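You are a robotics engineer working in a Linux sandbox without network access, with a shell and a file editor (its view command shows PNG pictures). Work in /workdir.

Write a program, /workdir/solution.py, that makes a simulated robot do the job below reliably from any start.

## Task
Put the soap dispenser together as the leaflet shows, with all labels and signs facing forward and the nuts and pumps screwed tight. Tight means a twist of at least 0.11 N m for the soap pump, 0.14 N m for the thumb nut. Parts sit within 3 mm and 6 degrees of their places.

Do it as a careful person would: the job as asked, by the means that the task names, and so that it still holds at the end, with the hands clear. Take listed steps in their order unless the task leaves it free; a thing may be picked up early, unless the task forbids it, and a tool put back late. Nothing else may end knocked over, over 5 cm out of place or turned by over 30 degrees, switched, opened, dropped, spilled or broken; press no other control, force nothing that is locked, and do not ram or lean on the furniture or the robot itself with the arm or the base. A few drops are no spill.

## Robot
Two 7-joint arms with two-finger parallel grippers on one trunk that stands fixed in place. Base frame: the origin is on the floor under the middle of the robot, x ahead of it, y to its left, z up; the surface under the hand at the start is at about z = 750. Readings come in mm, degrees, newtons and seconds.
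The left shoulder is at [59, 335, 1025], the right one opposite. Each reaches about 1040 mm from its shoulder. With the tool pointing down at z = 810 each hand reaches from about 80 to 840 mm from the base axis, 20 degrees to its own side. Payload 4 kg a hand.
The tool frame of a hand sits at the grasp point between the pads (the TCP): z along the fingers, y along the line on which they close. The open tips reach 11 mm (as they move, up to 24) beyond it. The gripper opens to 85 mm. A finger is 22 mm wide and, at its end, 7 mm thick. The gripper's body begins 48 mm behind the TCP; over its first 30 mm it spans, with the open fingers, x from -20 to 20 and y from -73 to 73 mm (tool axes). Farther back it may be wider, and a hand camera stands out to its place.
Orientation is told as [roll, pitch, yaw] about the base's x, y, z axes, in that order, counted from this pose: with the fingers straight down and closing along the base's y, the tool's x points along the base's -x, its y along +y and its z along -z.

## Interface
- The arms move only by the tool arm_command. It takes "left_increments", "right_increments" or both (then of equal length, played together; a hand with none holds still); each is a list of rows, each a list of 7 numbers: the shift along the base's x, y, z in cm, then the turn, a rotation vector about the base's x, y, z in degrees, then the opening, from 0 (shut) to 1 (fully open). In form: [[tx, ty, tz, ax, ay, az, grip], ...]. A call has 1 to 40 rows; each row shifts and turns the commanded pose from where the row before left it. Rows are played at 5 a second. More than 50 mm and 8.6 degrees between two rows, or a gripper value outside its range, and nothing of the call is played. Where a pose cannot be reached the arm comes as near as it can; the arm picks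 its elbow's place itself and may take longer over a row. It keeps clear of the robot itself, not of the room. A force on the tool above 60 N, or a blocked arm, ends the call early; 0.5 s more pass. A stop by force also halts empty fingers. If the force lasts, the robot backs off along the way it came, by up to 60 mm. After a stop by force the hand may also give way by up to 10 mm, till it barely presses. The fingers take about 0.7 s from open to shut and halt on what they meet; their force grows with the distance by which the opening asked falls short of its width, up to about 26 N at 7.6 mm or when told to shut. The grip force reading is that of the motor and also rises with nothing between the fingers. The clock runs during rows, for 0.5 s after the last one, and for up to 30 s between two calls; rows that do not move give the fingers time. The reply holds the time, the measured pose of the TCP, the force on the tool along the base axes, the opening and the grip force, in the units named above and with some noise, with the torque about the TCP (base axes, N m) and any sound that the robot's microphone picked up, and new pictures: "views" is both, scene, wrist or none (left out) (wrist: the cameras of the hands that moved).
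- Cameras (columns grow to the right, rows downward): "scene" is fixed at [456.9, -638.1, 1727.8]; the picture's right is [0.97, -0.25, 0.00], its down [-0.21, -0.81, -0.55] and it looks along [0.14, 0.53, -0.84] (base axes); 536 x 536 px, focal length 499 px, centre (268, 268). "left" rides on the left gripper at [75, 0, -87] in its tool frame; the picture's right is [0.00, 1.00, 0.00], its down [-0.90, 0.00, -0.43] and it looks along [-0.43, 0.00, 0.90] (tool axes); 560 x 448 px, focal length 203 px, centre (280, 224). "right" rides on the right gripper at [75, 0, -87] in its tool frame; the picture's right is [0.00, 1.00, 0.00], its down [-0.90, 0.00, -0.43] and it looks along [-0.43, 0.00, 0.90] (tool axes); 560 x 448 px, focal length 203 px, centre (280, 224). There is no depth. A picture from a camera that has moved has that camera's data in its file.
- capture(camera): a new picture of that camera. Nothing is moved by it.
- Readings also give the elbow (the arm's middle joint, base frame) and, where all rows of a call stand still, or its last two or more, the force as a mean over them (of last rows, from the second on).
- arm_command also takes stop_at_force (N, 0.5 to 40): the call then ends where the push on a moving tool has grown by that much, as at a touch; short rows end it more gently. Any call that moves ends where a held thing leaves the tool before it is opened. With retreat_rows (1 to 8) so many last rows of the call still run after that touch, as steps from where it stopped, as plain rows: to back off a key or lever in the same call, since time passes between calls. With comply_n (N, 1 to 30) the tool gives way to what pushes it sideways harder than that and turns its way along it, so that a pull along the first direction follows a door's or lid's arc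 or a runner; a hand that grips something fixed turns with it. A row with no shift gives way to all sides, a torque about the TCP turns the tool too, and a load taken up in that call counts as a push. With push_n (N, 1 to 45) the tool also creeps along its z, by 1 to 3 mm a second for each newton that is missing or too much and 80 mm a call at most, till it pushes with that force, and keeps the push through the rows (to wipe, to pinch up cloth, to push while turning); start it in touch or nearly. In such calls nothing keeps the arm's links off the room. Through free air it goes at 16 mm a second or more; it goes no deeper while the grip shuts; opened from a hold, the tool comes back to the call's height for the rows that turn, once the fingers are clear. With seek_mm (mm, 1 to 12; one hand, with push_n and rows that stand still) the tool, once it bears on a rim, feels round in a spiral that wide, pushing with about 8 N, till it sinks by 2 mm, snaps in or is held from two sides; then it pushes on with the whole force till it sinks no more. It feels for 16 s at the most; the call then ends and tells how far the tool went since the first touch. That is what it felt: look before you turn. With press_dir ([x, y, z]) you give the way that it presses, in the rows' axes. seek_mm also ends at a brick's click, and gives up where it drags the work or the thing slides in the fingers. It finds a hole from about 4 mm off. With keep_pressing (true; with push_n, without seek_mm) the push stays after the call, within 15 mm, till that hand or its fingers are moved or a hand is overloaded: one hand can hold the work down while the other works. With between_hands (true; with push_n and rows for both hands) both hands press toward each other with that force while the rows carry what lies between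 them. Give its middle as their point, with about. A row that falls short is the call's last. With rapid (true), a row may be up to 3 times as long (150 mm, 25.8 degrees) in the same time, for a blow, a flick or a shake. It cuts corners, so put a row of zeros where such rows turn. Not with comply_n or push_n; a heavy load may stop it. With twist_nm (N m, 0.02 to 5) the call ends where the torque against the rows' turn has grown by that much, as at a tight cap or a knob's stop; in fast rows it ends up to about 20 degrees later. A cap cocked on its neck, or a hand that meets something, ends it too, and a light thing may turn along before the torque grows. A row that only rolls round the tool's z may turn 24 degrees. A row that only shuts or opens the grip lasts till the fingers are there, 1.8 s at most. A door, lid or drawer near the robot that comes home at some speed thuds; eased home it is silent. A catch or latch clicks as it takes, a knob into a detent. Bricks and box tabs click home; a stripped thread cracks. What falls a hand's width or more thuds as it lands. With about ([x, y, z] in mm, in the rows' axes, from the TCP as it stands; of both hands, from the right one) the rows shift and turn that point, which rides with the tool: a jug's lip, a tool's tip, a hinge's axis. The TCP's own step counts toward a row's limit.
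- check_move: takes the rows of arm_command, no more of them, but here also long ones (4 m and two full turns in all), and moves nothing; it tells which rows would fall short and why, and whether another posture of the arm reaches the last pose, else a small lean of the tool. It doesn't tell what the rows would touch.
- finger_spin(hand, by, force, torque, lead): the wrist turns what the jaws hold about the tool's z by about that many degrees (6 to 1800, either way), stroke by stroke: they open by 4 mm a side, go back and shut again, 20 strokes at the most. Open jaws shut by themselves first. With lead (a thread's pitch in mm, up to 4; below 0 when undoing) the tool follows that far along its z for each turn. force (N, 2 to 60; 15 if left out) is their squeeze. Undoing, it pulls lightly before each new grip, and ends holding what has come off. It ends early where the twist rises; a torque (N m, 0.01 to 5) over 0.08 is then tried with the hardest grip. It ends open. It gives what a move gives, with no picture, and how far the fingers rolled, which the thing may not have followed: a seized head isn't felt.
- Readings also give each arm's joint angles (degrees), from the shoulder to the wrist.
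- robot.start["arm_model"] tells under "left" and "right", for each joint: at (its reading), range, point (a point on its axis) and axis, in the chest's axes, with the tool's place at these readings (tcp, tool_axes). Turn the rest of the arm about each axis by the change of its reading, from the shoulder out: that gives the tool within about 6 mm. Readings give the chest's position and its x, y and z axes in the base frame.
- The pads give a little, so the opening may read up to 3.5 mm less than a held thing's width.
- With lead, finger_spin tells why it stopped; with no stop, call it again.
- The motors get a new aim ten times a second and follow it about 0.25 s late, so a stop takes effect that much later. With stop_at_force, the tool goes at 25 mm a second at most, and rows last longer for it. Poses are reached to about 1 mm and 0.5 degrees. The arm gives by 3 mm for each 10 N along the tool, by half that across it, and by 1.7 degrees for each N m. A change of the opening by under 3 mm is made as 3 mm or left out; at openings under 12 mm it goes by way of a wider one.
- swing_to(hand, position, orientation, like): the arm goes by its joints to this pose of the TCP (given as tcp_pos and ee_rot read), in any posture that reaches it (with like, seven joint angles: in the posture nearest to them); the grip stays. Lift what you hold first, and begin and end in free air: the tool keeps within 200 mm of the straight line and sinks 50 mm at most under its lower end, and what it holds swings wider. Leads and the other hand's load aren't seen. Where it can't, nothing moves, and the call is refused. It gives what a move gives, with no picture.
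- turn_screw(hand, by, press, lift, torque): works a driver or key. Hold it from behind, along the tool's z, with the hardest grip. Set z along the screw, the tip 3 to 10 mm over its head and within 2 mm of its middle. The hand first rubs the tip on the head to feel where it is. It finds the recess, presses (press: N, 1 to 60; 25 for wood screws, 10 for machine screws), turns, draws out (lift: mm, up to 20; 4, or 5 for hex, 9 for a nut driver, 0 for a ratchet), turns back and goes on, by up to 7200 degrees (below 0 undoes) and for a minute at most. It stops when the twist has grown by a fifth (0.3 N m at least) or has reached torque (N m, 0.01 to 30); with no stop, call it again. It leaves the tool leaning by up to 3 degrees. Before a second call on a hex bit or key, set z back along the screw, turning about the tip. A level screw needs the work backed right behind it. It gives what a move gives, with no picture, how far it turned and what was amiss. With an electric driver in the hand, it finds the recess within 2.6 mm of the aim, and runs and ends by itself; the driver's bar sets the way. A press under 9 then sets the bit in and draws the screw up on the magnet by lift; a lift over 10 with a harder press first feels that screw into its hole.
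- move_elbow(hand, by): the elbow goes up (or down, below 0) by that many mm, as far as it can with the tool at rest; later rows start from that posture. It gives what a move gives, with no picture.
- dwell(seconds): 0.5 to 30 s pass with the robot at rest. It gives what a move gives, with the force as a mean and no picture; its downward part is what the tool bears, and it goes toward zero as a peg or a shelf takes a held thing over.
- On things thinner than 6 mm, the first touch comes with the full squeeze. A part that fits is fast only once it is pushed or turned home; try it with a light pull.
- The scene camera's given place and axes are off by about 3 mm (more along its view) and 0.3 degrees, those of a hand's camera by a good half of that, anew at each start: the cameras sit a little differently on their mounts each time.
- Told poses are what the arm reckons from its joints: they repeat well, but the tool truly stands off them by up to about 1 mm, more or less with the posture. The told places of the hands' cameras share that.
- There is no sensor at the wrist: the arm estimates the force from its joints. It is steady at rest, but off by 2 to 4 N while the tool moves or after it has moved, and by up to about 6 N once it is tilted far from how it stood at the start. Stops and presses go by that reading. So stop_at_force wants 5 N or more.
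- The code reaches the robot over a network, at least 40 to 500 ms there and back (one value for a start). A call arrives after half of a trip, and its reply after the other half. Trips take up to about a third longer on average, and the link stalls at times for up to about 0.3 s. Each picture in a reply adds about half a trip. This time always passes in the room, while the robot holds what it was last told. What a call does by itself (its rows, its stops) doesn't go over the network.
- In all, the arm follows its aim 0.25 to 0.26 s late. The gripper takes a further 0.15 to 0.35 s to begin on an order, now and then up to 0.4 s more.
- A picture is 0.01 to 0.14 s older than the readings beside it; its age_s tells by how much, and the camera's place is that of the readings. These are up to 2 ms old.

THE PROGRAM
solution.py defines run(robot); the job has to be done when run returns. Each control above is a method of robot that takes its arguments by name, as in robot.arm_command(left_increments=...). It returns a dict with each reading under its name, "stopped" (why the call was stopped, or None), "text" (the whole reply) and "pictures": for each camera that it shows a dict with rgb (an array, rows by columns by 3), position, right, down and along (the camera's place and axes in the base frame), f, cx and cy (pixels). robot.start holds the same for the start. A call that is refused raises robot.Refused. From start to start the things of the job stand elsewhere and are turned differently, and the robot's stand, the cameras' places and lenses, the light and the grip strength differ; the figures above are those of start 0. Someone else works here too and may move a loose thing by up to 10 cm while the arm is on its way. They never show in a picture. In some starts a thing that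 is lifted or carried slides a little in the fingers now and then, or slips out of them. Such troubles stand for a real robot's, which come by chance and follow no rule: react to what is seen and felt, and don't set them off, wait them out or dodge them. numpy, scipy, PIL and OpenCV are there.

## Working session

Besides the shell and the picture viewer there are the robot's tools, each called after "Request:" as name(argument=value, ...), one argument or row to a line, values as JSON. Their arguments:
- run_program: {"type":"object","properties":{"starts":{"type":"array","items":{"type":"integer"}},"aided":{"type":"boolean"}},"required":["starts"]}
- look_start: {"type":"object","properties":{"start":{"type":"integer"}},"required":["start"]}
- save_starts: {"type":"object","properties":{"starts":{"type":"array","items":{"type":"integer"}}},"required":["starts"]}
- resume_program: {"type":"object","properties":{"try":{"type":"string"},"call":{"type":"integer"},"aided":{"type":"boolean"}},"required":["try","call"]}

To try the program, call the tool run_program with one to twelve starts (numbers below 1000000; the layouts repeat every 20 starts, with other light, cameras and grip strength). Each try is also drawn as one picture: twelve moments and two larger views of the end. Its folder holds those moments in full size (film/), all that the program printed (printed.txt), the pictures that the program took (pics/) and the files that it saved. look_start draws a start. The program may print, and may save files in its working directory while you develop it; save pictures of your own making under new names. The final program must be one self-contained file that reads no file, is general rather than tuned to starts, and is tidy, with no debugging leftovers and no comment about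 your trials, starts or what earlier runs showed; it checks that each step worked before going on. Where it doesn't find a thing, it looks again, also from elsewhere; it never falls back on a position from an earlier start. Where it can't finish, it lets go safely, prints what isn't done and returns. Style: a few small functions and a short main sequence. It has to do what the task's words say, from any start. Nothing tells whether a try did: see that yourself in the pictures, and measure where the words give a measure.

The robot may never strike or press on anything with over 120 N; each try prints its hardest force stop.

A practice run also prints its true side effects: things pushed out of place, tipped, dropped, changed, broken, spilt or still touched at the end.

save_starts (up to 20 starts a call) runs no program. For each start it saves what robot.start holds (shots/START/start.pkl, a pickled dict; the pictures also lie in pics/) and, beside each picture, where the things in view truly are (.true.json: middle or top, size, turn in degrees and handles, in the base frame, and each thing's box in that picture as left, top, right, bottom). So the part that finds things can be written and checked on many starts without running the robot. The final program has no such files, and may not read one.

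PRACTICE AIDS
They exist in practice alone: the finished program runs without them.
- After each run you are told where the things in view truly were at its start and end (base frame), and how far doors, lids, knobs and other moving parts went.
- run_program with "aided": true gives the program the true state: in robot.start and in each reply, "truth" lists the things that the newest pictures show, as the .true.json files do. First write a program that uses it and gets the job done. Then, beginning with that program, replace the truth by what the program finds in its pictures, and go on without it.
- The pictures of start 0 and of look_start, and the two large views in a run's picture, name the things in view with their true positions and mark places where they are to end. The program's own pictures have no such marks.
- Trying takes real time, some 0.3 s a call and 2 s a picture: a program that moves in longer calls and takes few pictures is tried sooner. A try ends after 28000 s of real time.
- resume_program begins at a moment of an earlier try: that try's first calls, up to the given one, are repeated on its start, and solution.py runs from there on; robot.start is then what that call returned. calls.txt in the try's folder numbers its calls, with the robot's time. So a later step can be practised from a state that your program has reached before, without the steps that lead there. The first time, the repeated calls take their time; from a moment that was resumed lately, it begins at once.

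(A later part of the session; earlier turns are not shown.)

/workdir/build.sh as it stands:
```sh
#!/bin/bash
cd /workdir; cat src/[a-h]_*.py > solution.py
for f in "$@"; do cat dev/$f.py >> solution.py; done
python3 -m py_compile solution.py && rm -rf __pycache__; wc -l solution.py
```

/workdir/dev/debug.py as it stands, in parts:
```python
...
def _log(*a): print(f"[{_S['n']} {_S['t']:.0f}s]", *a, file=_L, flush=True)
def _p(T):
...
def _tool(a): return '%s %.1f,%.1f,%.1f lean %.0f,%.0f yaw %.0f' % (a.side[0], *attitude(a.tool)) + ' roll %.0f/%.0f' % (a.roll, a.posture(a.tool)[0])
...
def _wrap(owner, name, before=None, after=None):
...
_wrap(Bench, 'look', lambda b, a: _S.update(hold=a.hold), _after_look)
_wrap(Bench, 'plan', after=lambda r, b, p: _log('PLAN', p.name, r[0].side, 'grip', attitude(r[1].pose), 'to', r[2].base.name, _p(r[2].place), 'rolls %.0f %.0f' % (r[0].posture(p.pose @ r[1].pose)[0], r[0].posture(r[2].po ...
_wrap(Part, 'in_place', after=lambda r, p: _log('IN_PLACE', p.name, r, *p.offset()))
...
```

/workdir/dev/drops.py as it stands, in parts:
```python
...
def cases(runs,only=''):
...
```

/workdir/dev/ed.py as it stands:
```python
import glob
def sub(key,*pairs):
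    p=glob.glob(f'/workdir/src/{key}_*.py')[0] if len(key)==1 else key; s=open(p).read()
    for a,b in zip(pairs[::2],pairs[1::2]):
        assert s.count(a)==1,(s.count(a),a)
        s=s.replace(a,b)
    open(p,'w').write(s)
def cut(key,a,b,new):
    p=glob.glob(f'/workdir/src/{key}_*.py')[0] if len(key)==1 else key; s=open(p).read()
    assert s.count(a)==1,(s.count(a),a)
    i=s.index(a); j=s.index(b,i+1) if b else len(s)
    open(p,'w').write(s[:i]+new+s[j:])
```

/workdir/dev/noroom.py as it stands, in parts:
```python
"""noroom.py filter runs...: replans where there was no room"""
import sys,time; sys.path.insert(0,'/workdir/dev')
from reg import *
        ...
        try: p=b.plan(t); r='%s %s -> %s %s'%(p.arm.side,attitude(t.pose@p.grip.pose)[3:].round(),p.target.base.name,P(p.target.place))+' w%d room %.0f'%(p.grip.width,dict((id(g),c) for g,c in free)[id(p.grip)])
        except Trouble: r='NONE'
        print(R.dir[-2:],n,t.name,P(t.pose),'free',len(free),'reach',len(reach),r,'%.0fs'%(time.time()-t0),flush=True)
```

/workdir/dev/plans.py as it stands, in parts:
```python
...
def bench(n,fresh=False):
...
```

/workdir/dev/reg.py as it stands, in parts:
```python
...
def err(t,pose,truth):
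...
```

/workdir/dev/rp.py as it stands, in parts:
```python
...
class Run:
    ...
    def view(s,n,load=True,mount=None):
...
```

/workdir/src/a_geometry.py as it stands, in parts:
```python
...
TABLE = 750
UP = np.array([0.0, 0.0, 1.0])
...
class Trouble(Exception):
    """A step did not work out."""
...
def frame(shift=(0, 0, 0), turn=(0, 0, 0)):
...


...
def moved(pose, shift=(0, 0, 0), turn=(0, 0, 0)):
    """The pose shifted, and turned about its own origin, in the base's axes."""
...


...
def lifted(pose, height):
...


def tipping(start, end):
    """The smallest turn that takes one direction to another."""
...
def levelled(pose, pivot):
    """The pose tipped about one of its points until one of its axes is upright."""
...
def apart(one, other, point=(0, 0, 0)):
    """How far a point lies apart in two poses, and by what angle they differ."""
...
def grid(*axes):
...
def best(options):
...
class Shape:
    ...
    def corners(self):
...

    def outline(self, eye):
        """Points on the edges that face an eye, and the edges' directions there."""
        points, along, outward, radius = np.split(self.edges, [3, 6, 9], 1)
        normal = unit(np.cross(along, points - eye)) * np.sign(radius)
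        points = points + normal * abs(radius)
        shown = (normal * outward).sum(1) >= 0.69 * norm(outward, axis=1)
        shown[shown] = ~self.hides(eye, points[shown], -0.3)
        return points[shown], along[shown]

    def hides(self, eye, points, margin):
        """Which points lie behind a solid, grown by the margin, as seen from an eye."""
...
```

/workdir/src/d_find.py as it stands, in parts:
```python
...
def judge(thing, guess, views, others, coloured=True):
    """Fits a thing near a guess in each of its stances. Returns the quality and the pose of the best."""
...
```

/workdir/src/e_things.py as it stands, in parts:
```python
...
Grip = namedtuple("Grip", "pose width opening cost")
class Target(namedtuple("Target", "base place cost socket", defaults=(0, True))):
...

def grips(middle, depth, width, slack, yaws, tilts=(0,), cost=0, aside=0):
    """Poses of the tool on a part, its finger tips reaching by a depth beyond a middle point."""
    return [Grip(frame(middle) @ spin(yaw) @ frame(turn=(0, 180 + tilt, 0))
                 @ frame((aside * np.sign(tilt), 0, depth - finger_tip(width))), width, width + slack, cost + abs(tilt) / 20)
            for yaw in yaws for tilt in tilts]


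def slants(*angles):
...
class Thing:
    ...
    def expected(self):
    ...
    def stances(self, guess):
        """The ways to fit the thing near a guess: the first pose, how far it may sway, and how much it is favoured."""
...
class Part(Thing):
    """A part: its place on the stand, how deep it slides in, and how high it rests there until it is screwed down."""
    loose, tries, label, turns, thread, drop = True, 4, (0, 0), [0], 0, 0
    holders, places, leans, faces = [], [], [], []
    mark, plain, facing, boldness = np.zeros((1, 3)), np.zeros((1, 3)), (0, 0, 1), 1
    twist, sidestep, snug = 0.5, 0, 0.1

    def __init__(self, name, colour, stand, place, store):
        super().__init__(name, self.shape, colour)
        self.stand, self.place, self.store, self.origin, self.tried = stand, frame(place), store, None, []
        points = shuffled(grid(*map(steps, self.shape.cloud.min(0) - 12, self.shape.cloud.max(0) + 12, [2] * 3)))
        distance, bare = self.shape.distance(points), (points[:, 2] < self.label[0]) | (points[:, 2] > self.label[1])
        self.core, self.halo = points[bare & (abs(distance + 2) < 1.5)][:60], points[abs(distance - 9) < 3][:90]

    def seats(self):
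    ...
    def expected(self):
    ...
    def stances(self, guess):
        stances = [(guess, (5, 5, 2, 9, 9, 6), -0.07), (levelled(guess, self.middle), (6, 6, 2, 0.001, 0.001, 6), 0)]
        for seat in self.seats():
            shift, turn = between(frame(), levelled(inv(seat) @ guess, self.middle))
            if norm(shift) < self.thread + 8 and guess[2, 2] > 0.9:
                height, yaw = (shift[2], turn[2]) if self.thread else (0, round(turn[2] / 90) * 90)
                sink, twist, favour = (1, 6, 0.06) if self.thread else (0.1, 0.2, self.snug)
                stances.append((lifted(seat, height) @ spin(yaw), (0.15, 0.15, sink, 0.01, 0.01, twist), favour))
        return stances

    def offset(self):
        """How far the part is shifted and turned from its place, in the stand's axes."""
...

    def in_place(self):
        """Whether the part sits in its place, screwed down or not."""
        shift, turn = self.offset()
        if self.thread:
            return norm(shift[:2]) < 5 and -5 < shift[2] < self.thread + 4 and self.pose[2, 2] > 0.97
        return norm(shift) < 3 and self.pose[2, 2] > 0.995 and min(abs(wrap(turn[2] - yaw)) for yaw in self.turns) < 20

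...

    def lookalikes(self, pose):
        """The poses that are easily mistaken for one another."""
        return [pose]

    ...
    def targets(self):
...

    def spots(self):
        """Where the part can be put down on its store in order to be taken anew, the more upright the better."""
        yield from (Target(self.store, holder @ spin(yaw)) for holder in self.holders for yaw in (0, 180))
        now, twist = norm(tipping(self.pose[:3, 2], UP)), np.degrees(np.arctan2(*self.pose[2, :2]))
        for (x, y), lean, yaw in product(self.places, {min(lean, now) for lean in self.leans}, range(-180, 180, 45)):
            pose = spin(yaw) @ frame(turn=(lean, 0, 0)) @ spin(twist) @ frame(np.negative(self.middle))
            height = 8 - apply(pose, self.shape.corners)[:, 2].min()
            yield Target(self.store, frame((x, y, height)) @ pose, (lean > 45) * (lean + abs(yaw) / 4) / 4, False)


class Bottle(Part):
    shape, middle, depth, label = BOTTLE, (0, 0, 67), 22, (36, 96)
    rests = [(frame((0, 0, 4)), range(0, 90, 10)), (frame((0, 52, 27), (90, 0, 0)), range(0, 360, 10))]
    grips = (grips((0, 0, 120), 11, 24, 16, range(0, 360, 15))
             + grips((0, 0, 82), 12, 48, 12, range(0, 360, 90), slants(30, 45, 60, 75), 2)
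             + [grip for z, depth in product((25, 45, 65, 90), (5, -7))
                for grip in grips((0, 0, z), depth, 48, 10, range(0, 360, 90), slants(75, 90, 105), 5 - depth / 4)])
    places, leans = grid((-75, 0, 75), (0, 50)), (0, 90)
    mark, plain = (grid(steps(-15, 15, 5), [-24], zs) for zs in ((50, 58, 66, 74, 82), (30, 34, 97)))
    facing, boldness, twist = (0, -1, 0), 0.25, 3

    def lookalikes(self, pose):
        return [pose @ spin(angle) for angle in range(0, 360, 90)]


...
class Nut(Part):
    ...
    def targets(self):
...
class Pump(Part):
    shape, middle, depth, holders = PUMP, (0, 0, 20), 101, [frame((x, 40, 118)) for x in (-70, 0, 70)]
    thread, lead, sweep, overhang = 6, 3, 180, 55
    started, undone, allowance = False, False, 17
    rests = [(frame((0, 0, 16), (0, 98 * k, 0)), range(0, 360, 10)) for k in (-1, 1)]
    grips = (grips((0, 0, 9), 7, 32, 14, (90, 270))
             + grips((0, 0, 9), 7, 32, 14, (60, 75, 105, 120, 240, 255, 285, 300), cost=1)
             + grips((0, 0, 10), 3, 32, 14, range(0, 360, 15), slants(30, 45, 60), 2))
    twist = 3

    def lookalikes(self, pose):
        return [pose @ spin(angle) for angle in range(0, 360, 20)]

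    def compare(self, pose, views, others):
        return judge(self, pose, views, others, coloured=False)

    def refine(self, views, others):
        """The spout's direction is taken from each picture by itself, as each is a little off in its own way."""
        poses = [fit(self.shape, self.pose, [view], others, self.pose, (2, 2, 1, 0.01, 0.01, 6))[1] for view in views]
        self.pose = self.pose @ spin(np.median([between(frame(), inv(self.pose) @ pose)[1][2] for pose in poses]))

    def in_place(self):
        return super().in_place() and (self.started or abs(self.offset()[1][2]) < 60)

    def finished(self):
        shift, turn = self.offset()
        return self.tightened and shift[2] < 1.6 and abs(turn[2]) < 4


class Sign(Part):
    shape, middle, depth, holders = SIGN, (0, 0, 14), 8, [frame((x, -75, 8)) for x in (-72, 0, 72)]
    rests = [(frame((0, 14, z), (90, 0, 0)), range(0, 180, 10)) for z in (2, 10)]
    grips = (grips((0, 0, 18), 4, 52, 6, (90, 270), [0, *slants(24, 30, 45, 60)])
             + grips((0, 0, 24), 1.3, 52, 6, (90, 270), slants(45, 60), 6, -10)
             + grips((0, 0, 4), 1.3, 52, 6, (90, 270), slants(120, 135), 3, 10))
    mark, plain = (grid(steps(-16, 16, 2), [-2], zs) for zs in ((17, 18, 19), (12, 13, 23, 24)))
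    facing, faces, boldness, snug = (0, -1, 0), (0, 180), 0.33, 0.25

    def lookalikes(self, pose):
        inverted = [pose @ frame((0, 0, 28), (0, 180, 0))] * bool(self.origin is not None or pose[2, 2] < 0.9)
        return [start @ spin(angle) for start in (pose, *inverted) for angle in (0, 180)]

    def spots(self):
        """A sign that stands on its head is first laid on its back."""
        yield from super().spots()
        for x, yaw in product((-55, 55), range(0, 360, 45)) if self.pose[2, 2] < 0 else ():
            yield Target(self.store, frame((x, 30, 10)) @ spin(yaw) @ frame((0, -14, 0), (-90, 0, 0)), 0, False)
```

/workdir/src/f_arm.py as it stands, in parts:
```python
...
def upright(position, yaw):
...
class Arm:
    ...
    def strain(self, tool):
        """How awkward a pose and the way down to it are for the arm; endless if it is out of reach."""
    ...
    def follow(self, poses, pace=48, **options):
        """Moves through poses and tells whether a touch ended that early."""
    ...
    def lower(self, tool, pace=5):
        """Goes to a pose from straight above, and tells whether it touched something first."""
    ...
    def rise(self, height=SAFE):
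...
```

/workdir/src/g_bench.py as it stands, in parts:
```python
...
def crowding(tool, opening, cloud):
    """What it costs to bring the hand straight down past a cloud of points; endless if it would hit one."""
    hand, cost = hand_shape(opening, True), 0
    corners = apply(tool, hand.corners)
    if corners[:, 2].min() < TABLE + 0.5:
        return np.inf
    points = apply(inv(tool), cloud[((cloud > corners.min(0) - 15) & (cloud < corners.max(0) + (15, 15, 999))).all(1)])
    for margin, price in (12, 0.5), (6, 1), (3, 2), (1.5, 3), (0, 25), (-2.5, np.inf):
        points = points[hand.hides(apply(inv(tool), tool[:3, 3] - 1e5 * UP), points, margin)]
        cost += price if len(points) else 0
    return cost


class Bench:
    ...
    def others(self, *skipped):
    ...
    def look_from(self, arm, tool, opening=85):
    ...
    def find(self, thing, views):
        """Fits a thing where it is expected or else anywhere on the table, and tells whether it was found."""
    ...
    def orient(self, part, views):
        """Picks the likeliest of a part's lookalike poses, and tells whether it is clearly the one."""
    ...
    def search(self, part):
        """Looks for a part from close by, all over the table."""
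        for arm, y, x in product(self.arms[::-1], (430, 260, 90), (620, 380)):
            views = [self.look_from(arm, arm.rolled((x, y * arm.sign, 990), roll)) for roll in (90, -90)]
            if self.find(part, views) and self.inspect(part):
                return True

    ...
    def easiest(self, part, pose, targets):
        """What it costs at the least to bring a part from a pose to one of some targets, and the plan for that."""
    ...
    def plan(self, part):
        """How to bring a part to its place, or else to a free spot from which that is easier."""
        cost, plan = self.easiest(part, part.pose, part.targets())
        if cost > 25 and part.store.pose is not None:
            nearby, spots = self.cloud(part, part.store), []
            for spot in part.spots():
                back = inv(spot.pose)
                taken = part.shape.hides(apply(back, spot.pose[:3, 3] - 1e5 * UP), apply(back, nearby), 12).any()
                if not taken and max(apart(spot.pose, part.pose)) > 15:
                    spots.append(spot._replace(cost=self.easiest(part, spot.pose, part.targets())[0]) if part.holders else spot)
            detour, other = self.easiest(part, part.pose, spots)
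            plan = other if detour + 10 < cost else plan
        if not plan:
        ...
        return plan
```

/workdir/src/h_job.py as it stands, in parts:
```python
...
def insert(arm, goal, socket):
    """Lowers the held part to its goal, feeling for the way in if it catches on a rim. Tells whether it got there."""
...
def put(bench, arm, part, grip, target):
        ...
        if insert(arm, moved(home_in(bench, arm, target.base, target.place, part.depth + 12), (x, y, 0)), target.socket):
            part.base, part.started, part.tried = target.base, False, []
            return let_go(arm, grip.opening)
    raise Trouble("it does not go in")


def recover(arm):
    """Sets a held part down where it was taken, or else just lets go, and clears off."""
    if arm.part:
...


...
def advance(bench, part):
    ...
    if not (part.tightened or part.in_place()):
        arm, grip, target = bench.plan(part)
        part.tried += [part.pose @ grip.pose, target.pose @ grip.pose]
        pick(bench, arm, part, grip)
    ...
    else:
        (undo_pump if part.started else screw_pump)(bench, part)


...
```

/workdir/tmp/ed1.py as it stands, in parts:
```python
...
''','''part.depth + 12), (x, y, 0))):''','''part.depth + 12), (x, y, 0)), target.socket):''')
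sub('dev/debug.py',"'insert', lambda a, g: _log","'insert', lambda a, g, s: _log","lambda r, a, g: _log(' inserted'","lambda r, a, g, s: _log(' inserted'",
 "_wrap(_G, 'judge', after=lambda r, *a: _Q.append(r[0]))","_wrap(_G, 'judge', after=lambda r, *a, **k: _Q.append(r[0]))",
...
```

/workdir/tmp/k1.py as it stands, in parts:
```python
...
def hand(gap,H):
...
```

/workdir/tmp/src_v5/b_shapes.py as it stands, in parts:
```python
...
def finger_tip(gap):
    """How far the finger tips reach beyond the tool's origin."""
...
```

View /workdir/tmp/a.png

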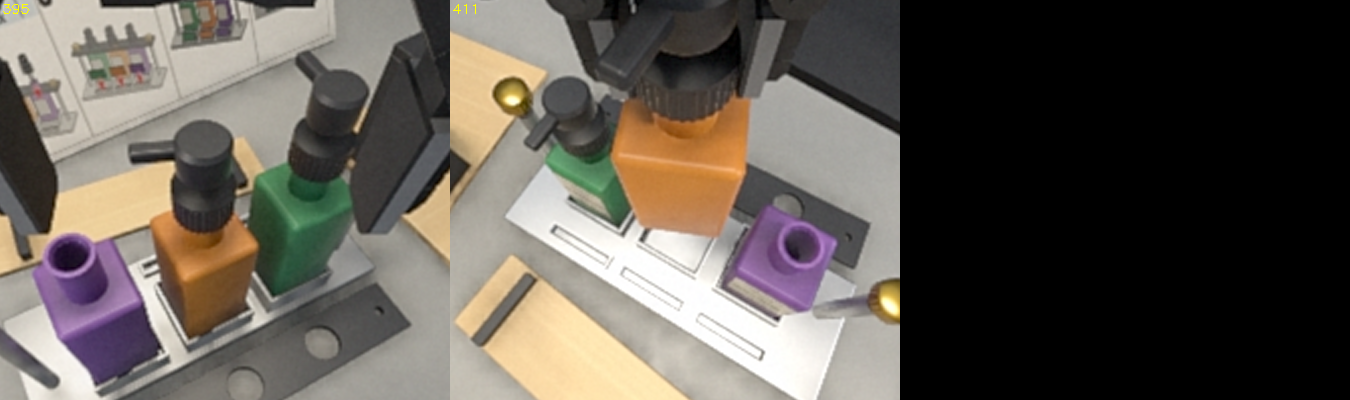

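```bash
cd /workdir && cat > tmp/ed3.py <<'E'
import sys; sys.path.insert(0,'/workdir/dev')
from ed import *
sub('a','''    def outline(self, eye):''','''    def under(self, pose, points, margin):
        """Those points that the shape, grown by the margin, would meet on its way straight down to a pose."""
        back = inv(pose)
        return points[self.hides(apply(back, pose[:3, 3] - 1e5 * UP), apply(back, points), margin)]

    def outline(self, eye):''')
sub('e','''def grips(middle, depth, width, slack, yaws, tilts=(0,), cost=0, aside=0):''','''def grips(middle, depth, width, slack, yaws, tilts=(0,), cost=0, aside=0, turn=(0, 0, 0)):''',
'Grip(frame(middle) @ spin(yaw)','Grip(frame(middle, turn) @ spin(yaw)',
'''    twist, sidestep, snug = 0.5, 0, 0.1
''','''    twist, sidestep, snug, lies_level = 0.5, 0, 0.1, True
''',
'''        stances = [(guess, (5, 5, 2, 9, 9, 6), -0.07), (levelled(guess, self.middle), (6, 6, 2, 0.001, 0.001, 6), 0)]
''','''        stances = [(guess, (5, 5, 2, 9, 9, 6), -0.07)]
        if self.lies_level or abs(guess[2, 2]) > 0.9:
            stances.append((levelled(guess, self.middle), (6, 6, 2, 0.001, 0.001, 6), 0))
''')
cut('e','''    def spots(self):
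        """Where the part''','class Bottle','''    def layings(self):
        """The ways to lay the part down, as lean, twist and cost: the more upright the better."""
        now, twist = norm(tipping(self.pose[:3, 2], UP)), np.degrees(np.arctan2(*self.pose[2, :2]))
        return [(lean, twist, (lean > 45) * lean / 4) for lean in {min(lean, now) for lean in self.leans}]

    def spots(self):
        """Where the part can be put down on its store in order to be taken anew."""
        for holder, yaw in product(self.holders, range(0, 360, 45 if self.thread else 180)):
            yield Target(self.store, holder @ spin(yaw))
        for (x, y), (lean, twist, cost), yaw in product(self.places, self.layings(), range(-180, 180, 45)):
            pose = spin(yaw) @ frame(turn=(lean, 0, 0)) @ spin(twist) @ frame(np.negative(self.middle))
            height = 8 - apply(pose, self.shape.corners)[:, 2].min()
            yield Target(self.store, frame((x, y, height)) @ pose, cost + (lean > 45) * abs(yaw) / 16, False)


''')
cut('e','''    rests = [(frame((0, 0, 16), (0, 98 * k''','''    def lookalikes(self, pose):
        return [pose @ spin(angle) for angle in range(0, 360, 20)]''','''    rests = ([(frame((0, 0, z), (0, 95 * k, 0)), range(0, 360, 10)) for z in (15, 24, 142) for k in (-1, 1)]
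             + [(frame((0, 0, z), (0, tilt, 0)), range(0, 360, 30)) for z, tilt in ((50, 180), (148, 14))])
    grips = (grips((0, 0, 9), 7, 32, 14, (90, 270))
             + grips((0, 0, 9), 7, 32, 14, (60, 75, 105, 120, 240, 255, 285, 300), cost=1)
             + grips((0, 0, 10), 4, 32, 12, range(0, 180, 15), slants(*range(30, 136, 15)), 2)
             + grips((0, 0, 10), 4, 32, 12, range(180, 360, 15), slants(*range(30, 136, 15)), 2))
    places, twist, lies_level = grid((-60, 0, 60), [-55]), 3, False

    def layings(self):
        return [(90, twist, 50) for twist in (90, -90)]

''')
sub('e','''             + grips((0, 0, 10), 4, 32, 12, range(0, 180, 15), slants(*range(30, 136, 15)), 2)
             + grips((0, 0, 10), 4, 32, 12, range(180, 360, 15), slants(*range(30, 136, 15)), 2))''','''             + grips((0, 0, 10), 4, 32, 12, range(0, 360, 15), slants(*range(30, 136, 15)), 2))''',
'''    def in_place(self):
        return super().in_place() and (self.started or abs(self.offset()[1][2]) < 60)

''','',
'''    rests = [(frame((0, 14, z), (90, 0, 0)), range(0, 180, 10)) for z in (2, 10)]
''','''    rests = [(frame((0, 0, z), turn) @ frame((0, 0, -14)), range(0, 180, 10))
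             for turn, heights in (((90, 0, 0), (2, 10, 18)), ((0, 0, 0), (14, 22, 32)), ((0, 90, 0), (26, 34))) for z in heights]
''',
'''slants(120, 135), 3, 10))
''','''slants(120, 135), 3, 10)
             + [grip for z in (2, 14, 26) for grip in grips((0, 0, z), 1.5, 52, 6, (90, 270), slants(90), 3)]
             + [grip for x, side in product((-22, 0, 22), (-90, 90))
                for grip in grips((x, 0, 14), 1.4, 28, 10, (0, 180), (0, 45, -45), 8, -10, (side, 0, 0))])
    places = grid((-60, 0, 60), [30])
''')
cut('e','''    def spots(self):
        """A sign that''',None,'''    def layings(self):
        return [(90, 180, 45), (90, 0, 60)]
''')
sub('g','''    points = apply(inv(tool), cloud[((cloud > corners.min(0) - 15) & (cloud < corners.max(0) + (15, 15, 999))).all(1)])
''','''    points = cloud[((cloud > corners.min(0) - 15) & (cloud < corners.max(0) + (15, 15, 999))).all(1)]
''','''        points = points[hand.hides(apply(inv(tool), tool[:3, 3] - 1e5 * UP), points, margin)]
''','''        points = hand.under(tool, points, margin)
''','''        for arm, y, x in product(self.arms[::-1], (430, 260, 90), (620, 380)):
''','''        for arm, y, x in product(self.arms[::-1], (430, 260, 90), (620, 380)):
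            part.pose = None
''')
cut('g','''            nearby, spots = self.cloud(part, part.store), []''',None,'''            cloud, spots = self.cloud(part), []
            for spot in part.spots():
                nearby = cloud[cloud[:, 2] > (spot.pose[2, 3] + 10 if spot.socket else TABLE + 9)]
                if not len(part.shape.under(spot.pose, nearby, 12)) and max(apart(spot.pose, part.pose)) > 15:
                    onward = min(self.easiest(part, spot.pose, part.targets())[0], 40) if spot.socket else spot.cost
                    spots.append(spot._replace(cost=onward))
            detour, other = self.easiest(part, part.pose, spots)
            plan = other if detour + 10 < cost else plan
        return plan
''')
sub('h','''def recover(arm):''','''def drag(bench, part):
    """Slides a part that the fingers cannot get round towards the open, under the shut finger tips."""
    cloud, heights, options = bench.cloud(part), apply(part.pose, part.shape.corners)[:, 2], []
    top, nearby = np.r_[apply(part.pose, part.middle)[:2], heights.max() + finger_tip(0)], cloud[cloud[:, 2] > heights.min() + 2]
    for shift in (apply(spin(heading), (40, 0, 0)) for heading in range(0, 360, 30)):
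        clutter = max(280 - top[0] - shift[0], 0) + sum(len(part.shape.under(moved(part.pose, shift * share), nearby, margin)) * price
                                                        for share, margin, price in ((0.3, -1, 1), (1, -1, 1), (1, 20, 0.2)))
        for arm, tool in product(bench.arms, (upright(top, yaw) for yaw in range(0, 360, 30))):
            effort = sum(arm.strain(at) + crowding(at, 0, cloud) for at in (tool, moved(tool, shift)))
            options.append((-clutter - effort, arm, tool, shift))
    merit, arm, tool, shift = best(options)
    if merit == -np.inf or part.holders and part.pose[2, 2] > 0.99:
        raise Trouble("there is no room to take it")
    bench.look_from(arm, lifted(tool, 20), 0)
    arm.lower(lifted(tool, -15), 2.5)
    arm.follow([lifted(arm.tool, -2), moved(arm.tool, shift - 2 * UP)], 4, stop_at_force=20)
    arm.rise()
    part.pose, part.base = moved(part.pose, shift), None


def recover(arm):''',
'''        arm, grip, target = bench.plan(part)
''','''        if not (plan := bench.plan(part)):
            return drag(bench, part)
        arm, grip, target = plan
''','''        (undo_pump if part.started else screw_pump)(bench, part)''','''        (screw_pump if -45 < part.offset()[1][2] < 15 and not part.started else undo_pump)(bench, part)''',
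'''            part.base, part.started, part.tried = target.base, False, []
''','''            part.base, part.started, part.tried = target.base, False, [] if target.socket else part.tried
''')
sub('dev/debug.py',"_wrap(Bench, 'plan', after=lambda r, b, p: _log(","_wrap(_G, 'drag', lambda b, p: _log('DRAG', p.name, _p(p.pose)), lambda r, b, p: _log('DRAGGED', _tool(b.active), _p(p.pose)))\n_wrap(Bench, 'plan', after=lambda r, b, p: r and _log(")
sub('dev/noroom.py',"except Trouble:","except AttributeError:")
E
python3 tmp/ed3.py && ./build.sh && (OMP_NUM_THREADS=1 python3 dev/noroom.py '' 047_start{1,2,3,7} 043_start70 > tmp/n1.txt & OMP_NUM_THREADS=1 python3 dev/noroom.py '' 047_start{4,5} > tmp/n2.txt; wait; cat tmp/n[12].txt)
```

```text
1338 solution.py
t1 469 shampoo sign 428.7,89.5,754.4 y-147.9 t90.0 free 0 reach 0 NONE 1s
t2 769 shampoo sign 380.4,321.8,767.9 y10.7 t90.0 free 26 reach 24 left [ 44.   8. -79.] -> refill board 0.0,-75.0,8.0 y0.0 t0.0 w52 room 2 1s
t3 304 shampoo pump 514.7,-7.6,766.8 y-5.0 t90.0 free 4 reach 4 right [45. -0. 83.] -> pump board -40.0,-55.0,24.2 y-45.0 t90.0 w32 room 32 11s
t3 508 body wash pump 364.9,-291.0,768.6 y-126.5 t96.6 free 30 reach 22 right [ 19. -11.  63.] -> pump board 74.1,-40.9,24.2 y-0.0 t90.0 w32 room 2 23s
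t7 207 lock plate 324.6,-70.5,749.8 y96.1 t0.0 free 0 reach 0 NONE 0s
t7 1178 body wash sign 330.5,198.3,785.8 y90.2 t180.0 free 6 reach 6 right [  0. -45.   0.] -> refill board 14.0,30.0,10.0 y90.0 t90.0 w52 room 2 1s
70 446 right thumb nut 514.7,-289.4,760.8 y-124.1 t90.0 free 0 reach 0 NONE 1s
t4 395 conditioner pump 361.6,-73.3,757.9 y6.4 t90.0 free 0 reach 0 NONE 26s
t4 453 body wash pump 358.8,-71.3,764.0 y174.3 t90.0 free 5 reach 5 left [30. -4. 85.] -> pump board -74.1,-40.9,24.2 y90.0 t90.0 w32 room 32 38s
t4 600 shampoo sign 485.1,385.2,760.4 y71.1 t90.0 free 24 reach 22 left [ 15.  43. -19.] -> refill board 0.0,-75.0,8.0 y0.0 t0.0 w52 room 4 1s
t4 711 conditioner sign 431.9,301.6,769.5 y89.9 t109.3 free 20 reach 16 left [ -0.  19. 180.] -> refill board 50.1,39.9,10.0 y45.0 t90.0 w52 room 4 1s
t4 858 body wash sign 429.7,442.9,785.9 y90.5 t180.0 free 6 reach 2 left [  -0.   45. -180.] -> refill board -69.9,39.9,10.0 y45.0 t90.0 w52 room 2 1s
t5 187 lock plate 371.0,-48.3,749.3 y99.0 t0.0 free 0 reach 0 NONE 0s
t5 641 shampoo pump 508.6,-322.9,773.8 y9.2 t90.0 free 0 reach 0 NONE 11s
t5 1045 conditioner sign 406.6,131.0,756.8 y64.2 t82.3 free 4 reach 4 left [ -14.   -2. -115.] -> refill board 60.0,44.0,10.0 y0.0 t90.0 w28 room 4 1s
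```

```bash
cd /workdir && python3 - <<'E'
import sys; sys.path.insert(0,'/workdir/dev')
from ed import *
sub('e','grips((0, 0, 10), 4, 32, 12, range(0, 360, 15)','grips((0, 0, 13.5), 4, 32, 12, range(0, 360, 15)')
E
cat > dev/refind.py <<'E'
"""refind.py filter runs...: finds dropped things again in the overview pictures"""
import sys,time; sys.path.insert(0,'/workdir/dev')
from drops import *
for R,name,n0,N,T,ok,at in cases(sys.argv[2:],sys.argv[1]):
    if not T: continue
    u=T[0][1]; b=R.bench(N[6] if len(N)>6 else N[-1]); t=R.t[name]; t.pose=None; t.origin=frame(); V=[R.view(n) for n in N[:6]]; t0=time.time()
    q,p=best(judge(t,g,V,b.others(t)) for g in t.expected()); f=b.find(t,V)
    if f: b.orient(t,V); q=judge(t,t.pose,V,b.others(t))[0]
    e=err(t,t.pose,[u]) if f else None
    if not f or norm(e[:3])>2.5: print(R.dir[-2:],n0,name,'truth',u['centre'],u['tilt'],'q%.2f'%q,e,'%.0fs'%(time.time()-t0),flush=True)
    else: print(R.dir[-2:],n0,'ok',flush=True)
E
./build.sh; (OMP_NUM_THREADS=1 python3 dev/refind.py 'pump|sign' 047_start{1,2,3} > tmp/n1.txt & OMP_NUM_THREADS=1 python3 dev/refind.py 'pump|sign' 047_start{4,5,7} > tmp/n2.txt; wait; grep -c ok tmp/n[12].txt; grep -hv ok tmp/n[12].txt); OMP_NUM_THREADS=1 python3 dev/noroom.py 'pump' 047_start3
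```

```text
1338 solution.py
tmp/n1.txt:7
tmp/n2.txt:11
t1 442 shampoo sign truth [436.0, 79.0, 757.0] 100 q0.75 [ -0.2  -0.1  -2.7   0.  -10. ] 12s
t1 498 conditioner sign truth [484.0, 45.0, 759.0] 90 q0.52 [ -8.5 549.4   4.8  -0.  -90. ] 11s
t2 397 conditioner pump truth [176.0, -334.0, 761.0] 81 q0.17 None 18s
t2 559 body wash pump truth [294.0, -376.0, 13.0] 90 q0.17 None 17s
t2 829 conditioner sign truth [383.0, 45.0, 783.0] 164 q0.61 [   0.4    2.9  -11.2    0.  -157. ] 9s
t3 323 conditioner pump truth [397.0, -144.0, 888.0] 90 q0.61 [-0.1 -1.1  3.1 -0.   1.2] 20s
t3 639 body wash sign truth [377.0, 220.0, 772.0] 19 q0.58 [ -3.7  -0.1  -0.   -0.1 -19. ] 3s
t4 414 body wash pump truth [409.0, -9.0, 871.0] 14 q0.68 [ -48.1  -89.2  -49.4 -121.3  166. ] 21s
t4 659 conditioner sign truth [445.0, 301.0, 765.0] 110 q0.29 [-14.9  -1.8   7.    0.   70. ] 2s
t5 610 shampoo pump truth [512.0, -296.0, 771.0] 90 q0.22 None 21s
t7 716 shampoo sign truth [445.0, -52.0, 781.0] 164 q0.58 [   0.5    0.7   -3.9    0.  -164. ] 11s
t3 304 shampoo pump 514.7,-7.6,766.8 y-5.0 t90.0 free 6 reach 6 right [45. -0. 83.] -> pump board -40.0,-55.0,24.2 y-45.0 t90.0 w32 room 32 10s
t3 508 body wash pump 364.9,-291.0,768.6 y-126.5 t96.6 free 35 reach 25 right [   5.   -4. -117.] -> pump board -74.1,-40.9,24.2 y90.0 t90.0 w32 room 2 19s
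```

```bash
cd /workdir && ls && wc -l src/* solution.py && cat build.sh && cat src/g_bench*
```

```text
build.sh
data
dev
pics
runs
shots
solution.py
src
start0
tmp
   186 src/a_geometry.py
    77 src/b_shapes.py
   147 src/c_sight.py
    84 src/d_find.py
   219 src/e_things.py
   175 src/f_arm.py
   222 src/g_bench.py
   228 src/h_job.py
  1338 solution.py
  2676 total
#!/bin/bash
cd /workdir; cat src/[a-h]_*.py > solution.py
for f in "$@"; do cat dev/$f.py >> solution.py; done
python3 -m py_compile solution.py && rm -rf __pycache__; wc -l solution.py


# ---------------------------------------------------------------- the table

SURE, ENOUGH = 0.55, 0.42
Plan = namedtuple("Plan", "arm grip target")


def crowding(tool, opening, cloud):
    """What it costs to bring the hand straight down past a cloud of points; endless if it would hit one."""
    hand, cost = hand_shape(opening, True), 0
    corners = apply(tool, hand.corners)
    if corners[:, 2].min() < TABLE + 0.5:
        return np.inf
    points = cloud[((cloud > corners.min(0) - 15) & (cloud < corners.max(0) + (15, 15, 999))).all(1)]
    for margin, price in (12, 0.5), (6, 1), (3, 2), (1.5, 3), (0, 25), (-2.5, np.inf):
        points = hand.under(tool, points, margin)
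        cost += price if len(points) else 0
    return cost


class Bench:
    """Both arms, and what is known of the things on the table."""

    def __init__(self, robot):
        self.arms = [Arm(robot, side) for side in ("left", "right")]
        self.active, self.refused = None, robot.Refused
        self.stand = stand = Thing("stand", STAND)
        board, rack, self.rest = Thing("refill board", BOARD), Thing("pump board", RACK), Thing("plate rest", REST)
        kinds = ("shampoo", GREEN, -70), ("conditioner", ORANGE, 0), ("body wash", PURPLE, 70)
        self.plate = Plate("lock plate", None, stand, (0, 16, 118), self.rest)
        self.parts = [*(Bottle(f"{kind} refill", colour, stand, (x, 16, 12), board) for kind, colour, x in kinds),
                      self.plate,
                      Nut("left thumb nut", GOLD, stand, (-125, 16, 126), rack),
                      Nut("right thumb nut", GOLD, stand, (125, 16, 126), rack),
                      *(Pump(f"{kind} pump", BLACK, stand, (x, 16, 132), rack) for kind, _, x in kinds),
                      *(Sign(f"{kind} sign", colour, stand, (x, -35, 12), board) for kind, colour, x in kinds)]
        self.things = [self.stand, board, rack, Thing("leaflet", LEAFLET), *self.parts, self.rest]

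    def others(self, *skipped):
        held = [arm.part for arm in self.arms]
        return [(thing.shape, thing.pose) for thing in self.things if thing.pose is not None and thing not in (*skipped, *held)]

    def cloud(self, *skipped):
        """Points on the tops of the things."""
        points = np.concatenate([np.zeros((0, 3))] + [apply(pose, shape.cloud) for shape, pose in self.others(*skipped)])
        points = points[np.argsort(-points[:, 2])]
        return points[np.unique(points[:, :2] // 0.7 @ (1e4, 1), return_index=True)[1]]

    def move(self, thing, pose):
        for rider in self.parts:
            if rider.base is thing and rider.pose is not None:
                rider.pose = pose @ inv(thing.pose) @ rider.pose
        thing.pose = pose

    def use(self, arm):
        self.arms[arm.sign > 0].park()
        self.active = arm
        return arm

    def park(self):
        for arm in self.arms:
            arm.park()
        return True

    def look(self, arm):
        arm.play([STILL], views="wrist")
        view = View(arm, arm.reply["pictures"][arm.side])
        if arm.part:
            arm.check_hold(view)
        return view

    def look_from(self, arm, tool, opening=85):
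        self.use(arm).rise()
        arm.opening = opening
        arm.travel(tool)
        if arm.tool[2, 3] > tool[2, 3] + 10 and arm.lower(tool):
            raise Trouble("something is in the way")
        return self.look(arm)

    def in_sight(self, thing, views):
        """Whether enough of a thing should show for a fit."""
        count = sum(len(view.contour(thing.shape, thing.pose, self.others(thing))[0]) for view in views)
        return count > (25 if thing.loose else 100)

    def find(self, thing, views):
        """Fits a thing where it is expected or else anywhere on the table, and tells whether it was found."""
        others = self.others(thing)
        quality, pose = best(judge(thing, guess, views, others) for guess in thing.expected())
        if quality < SURE and not thing.tightened:
            rival = best(judge(thing, guess, views, others) for rest in thing.rests for guess in sweep(thing, *rest, views))
            quality, pose = rival if rival[0] > quality + 0.06 else (quality, pose)
        if quality > ENOUGH:
            self.move(thing, pose)
        return quality > ENOUGH

    def orient(self, part, views):
        """Picks the likeliest of a part's lookalike poses, and tells whether it is clearly the one."""
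        others, habit = self.others(part), 0.1 if part.base is self.stand and not part.thread else 0.02
        options = [part.compare(pose, views, others) for pose in part.lookalikes(part.pose)]
        options = [(quality + 0.25 * marking(part, pose, views, others) - habit * (apart(pose, part.pose)[1] > 12), pose)
                   for quality, pose in options if quality > best(options)[0] - 0.12]
        merit, part.pose = best(options)
        pointer = unit(part.mark.mean(0) - part.middle)
        return all(merit > other + 0.1 for other, pose in options if (pose[:3, :3] @ pointer) @ (part.pose[:3, :3] @ pointer) < 0.65)

    def overview(self):
        views = []
        for arm in self.arms:
            own = [self.look_from(arm, upright((x, y * arm.sign, 1060), yaw * arm.sign))
                   for x, y, yaw in ((450, 120, 90), (540, 260, 180), (450, 330, 270))]
            table = grid(steps(330, 600, 10), steps(-200, 150, 10), [TABLE])
            arm.white = np.median(np.concatenate([view.probe(view.rgb, table, []) for view in own]), 0)
            views += own
        return views

    def calibrate(self, arm, views):
        things = [thing for thing in self.things[:3] if self.find(thing, views)]
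        close = [self.look_from(arm, arm.rolled(self.stand.pose[:3, 3] + 225 * UP, roll * arm.sign), opening)
                 for roll, opening in ((120, 85), (0, 50), (-120, 20))]
        calibrate(arm, things, close + [view for view in views if view.arm is arm], self.others)

    def survey(self):
        """Looks over the whole table and finds everything that is not on the stand yet."""
        views = self.overview()
        if not self.find(self.stand, views):
            raise Trouble("the stand is not to be seen")
        for arm in self.arms[::-1]:
            if arm.mount is MOUNT:
                self.calibrate(arm, views)
        self.find(self.stand, views)
        for thing in self.things[1:-1]:
            if thing.base is not self.stand and not self.find(thing, views):
                thing.pose = None
        for part in self.parts:
            if part.base is not self.stand and part.pose is not None:
                self.orient(part, views)
                self.seat(part)
        if self.rest.pose is None and self.plate.pose is not None:
            self.rest.pose = lifted(self.plate.pose, TABLE - self.plate.pose[2, 3])
        return True

    def seat(self, part):
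        """Notes what a part stands on."""
        points = apply(part.pose, part.shape.cloud)
        touched = (base for base in (self.stand, part.store)
                   if base.pose is not None and base.shape.distance(apply(inv(base.pose), points)).min() < 2.5)
        part.base = self.stand if part.in_place() else next(touched, None)

    def vantages(self, part):
        """Poses from which to see a part from all round: first from safely above, then from as low as there is room."""
        middle, cloud = apply(part.pose, part.middle), self.cloud()
        arm = min(self.arms, key=lambda arm: arm.posture(upright(middle, 0))[2] - 80 * (arm is self.active))
        faces = [np.clip(arm.sign * arm.posture(part.pose @ upright(part.middle, yaw + 90))[0], -150, 150) for yaw in part.faces]
        for rolls, heights in ((110, -110, 0), [975]), ((*faces, -50, 50, 145, -145, 0), steps(middle[2] + 70, 975, 30)):
            for roll in rolls:
                side = arm.rolled(middle, roll * arm.sign) @ frame((60, 0, 0))
                tools = (arm.eased(lifted(side, height - middle[2])) for height in heights)
                tool = next((tool for tool in tools if arm.posture(tool)[2] > 260 and crowding(tool, 85, cloud) == 0), None)
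                if tool is not None and exposed((tool @ MOUNT)[:3, 3], apply(part.pose, part.core), self.others(part)).mean() > 0.2:
                    yield arm, tool

    def inspect(self, part):
        """Looks at a part from around it until it is clear how it lies. Tells whether it was there."""
        views = []
        for arm, tool in self.vantages(part):
            views.append(self.look_from(arm, tool))
            if len(views) > 1:
                if not all(self.find(thing, views) for thing in (part.base, part) if thing):
                    return False
                if self.orient(part, views):
                    part.refine(views, self.others(part))
                    break
        self.seat(part)
        return len(views) > 1

    def search(self, part):
        """Looks for a part from close by, all over the table."""
        for arm, y, x in product(self.arms[::-1], (430, 260, 90), (620, 380)):
            part.pose = None
            views = [self.look_from(arm, arm.rolled((x, y * arm.sign, 990), roll)) for roll in (90, -90)]
            if self.find(part, views) and self.inspect(part):
                return True

    def locate(self, part):
        """Makes sure of where a part is, and searches for it if it has gone."""
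        if part.pose is None or not (self.inspect(part) or part.tightened):
            part.pose, part.base = None, None
            self.survey()
            if not (part.pose is not None and self.inspect(part) or self.search(part)):
                raise Trouble("it is nowhere to be seen")

    def easiest(self, part, pose, targets):
        """What it costs at the least to bring a part from a pose to one of some targets, and the plan for that."""
        cloud = self.cloud(part)

        def room(grip, at):
            failures = sum(np.allclose(at @ grip.pose, tool, atol=(0.4, 0.4, 0.4, 60)) for tool in part.tried)
            return crowding(at @ grip.pose, grip.opening, np.r_[cloud, apply(at, part.shape.cloud)]) + 2 * failures

        options, least, easiest = [], np.inf, None
        for arm, grip in product(self.arms, part.grips if targets else []):
            if (cost := grip.cost + arm.strain(pose @ grip.pose)) < np.inf and (cost := cost + room(grip, pose)) < np.inf:
                options += [(cost + to.cost + arm.strain(to.pose @ grip.pose), Plan(arm, grip, to)) for to in targets]
        for cost, plan in sorted(options, key=lambda option: option[0]):
            if cost < least and (cost := cost + room(plan.grip, plan.target.pose)) < least:
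                least, easiest = cost, plan
        return least, easiest

    def plan(self, part):
        """How to bring a part to its place, or else to a free spot from which that is easier."""
        cost, plan = self.easiest(part, part.pose, part.targets())
        if cost > 25 and part.store.pose is not None:
            cloud, spots = self.cloud(part), []
            for spot in part.spots():
                nearby = cloud[cloud[:, 2] > (spot.pose[2, 3] + 10 if spot.socket else TABLE + 9)]
                if not len(part.shape.under(spot.pose, nearby, 12)) and max(apart(spot.pose, part.pose)) > 15:
                    onward = min(self.easiest(part, spot.pose, part.targets())[0], 40) if spot.socket else spot.cost
                    spots.append(spot._replace(cost=onward))
            detour, other = self.easiest(part, part.pose, spots)
            plan = other if detour + 10 < cost else plan
        return plan
```

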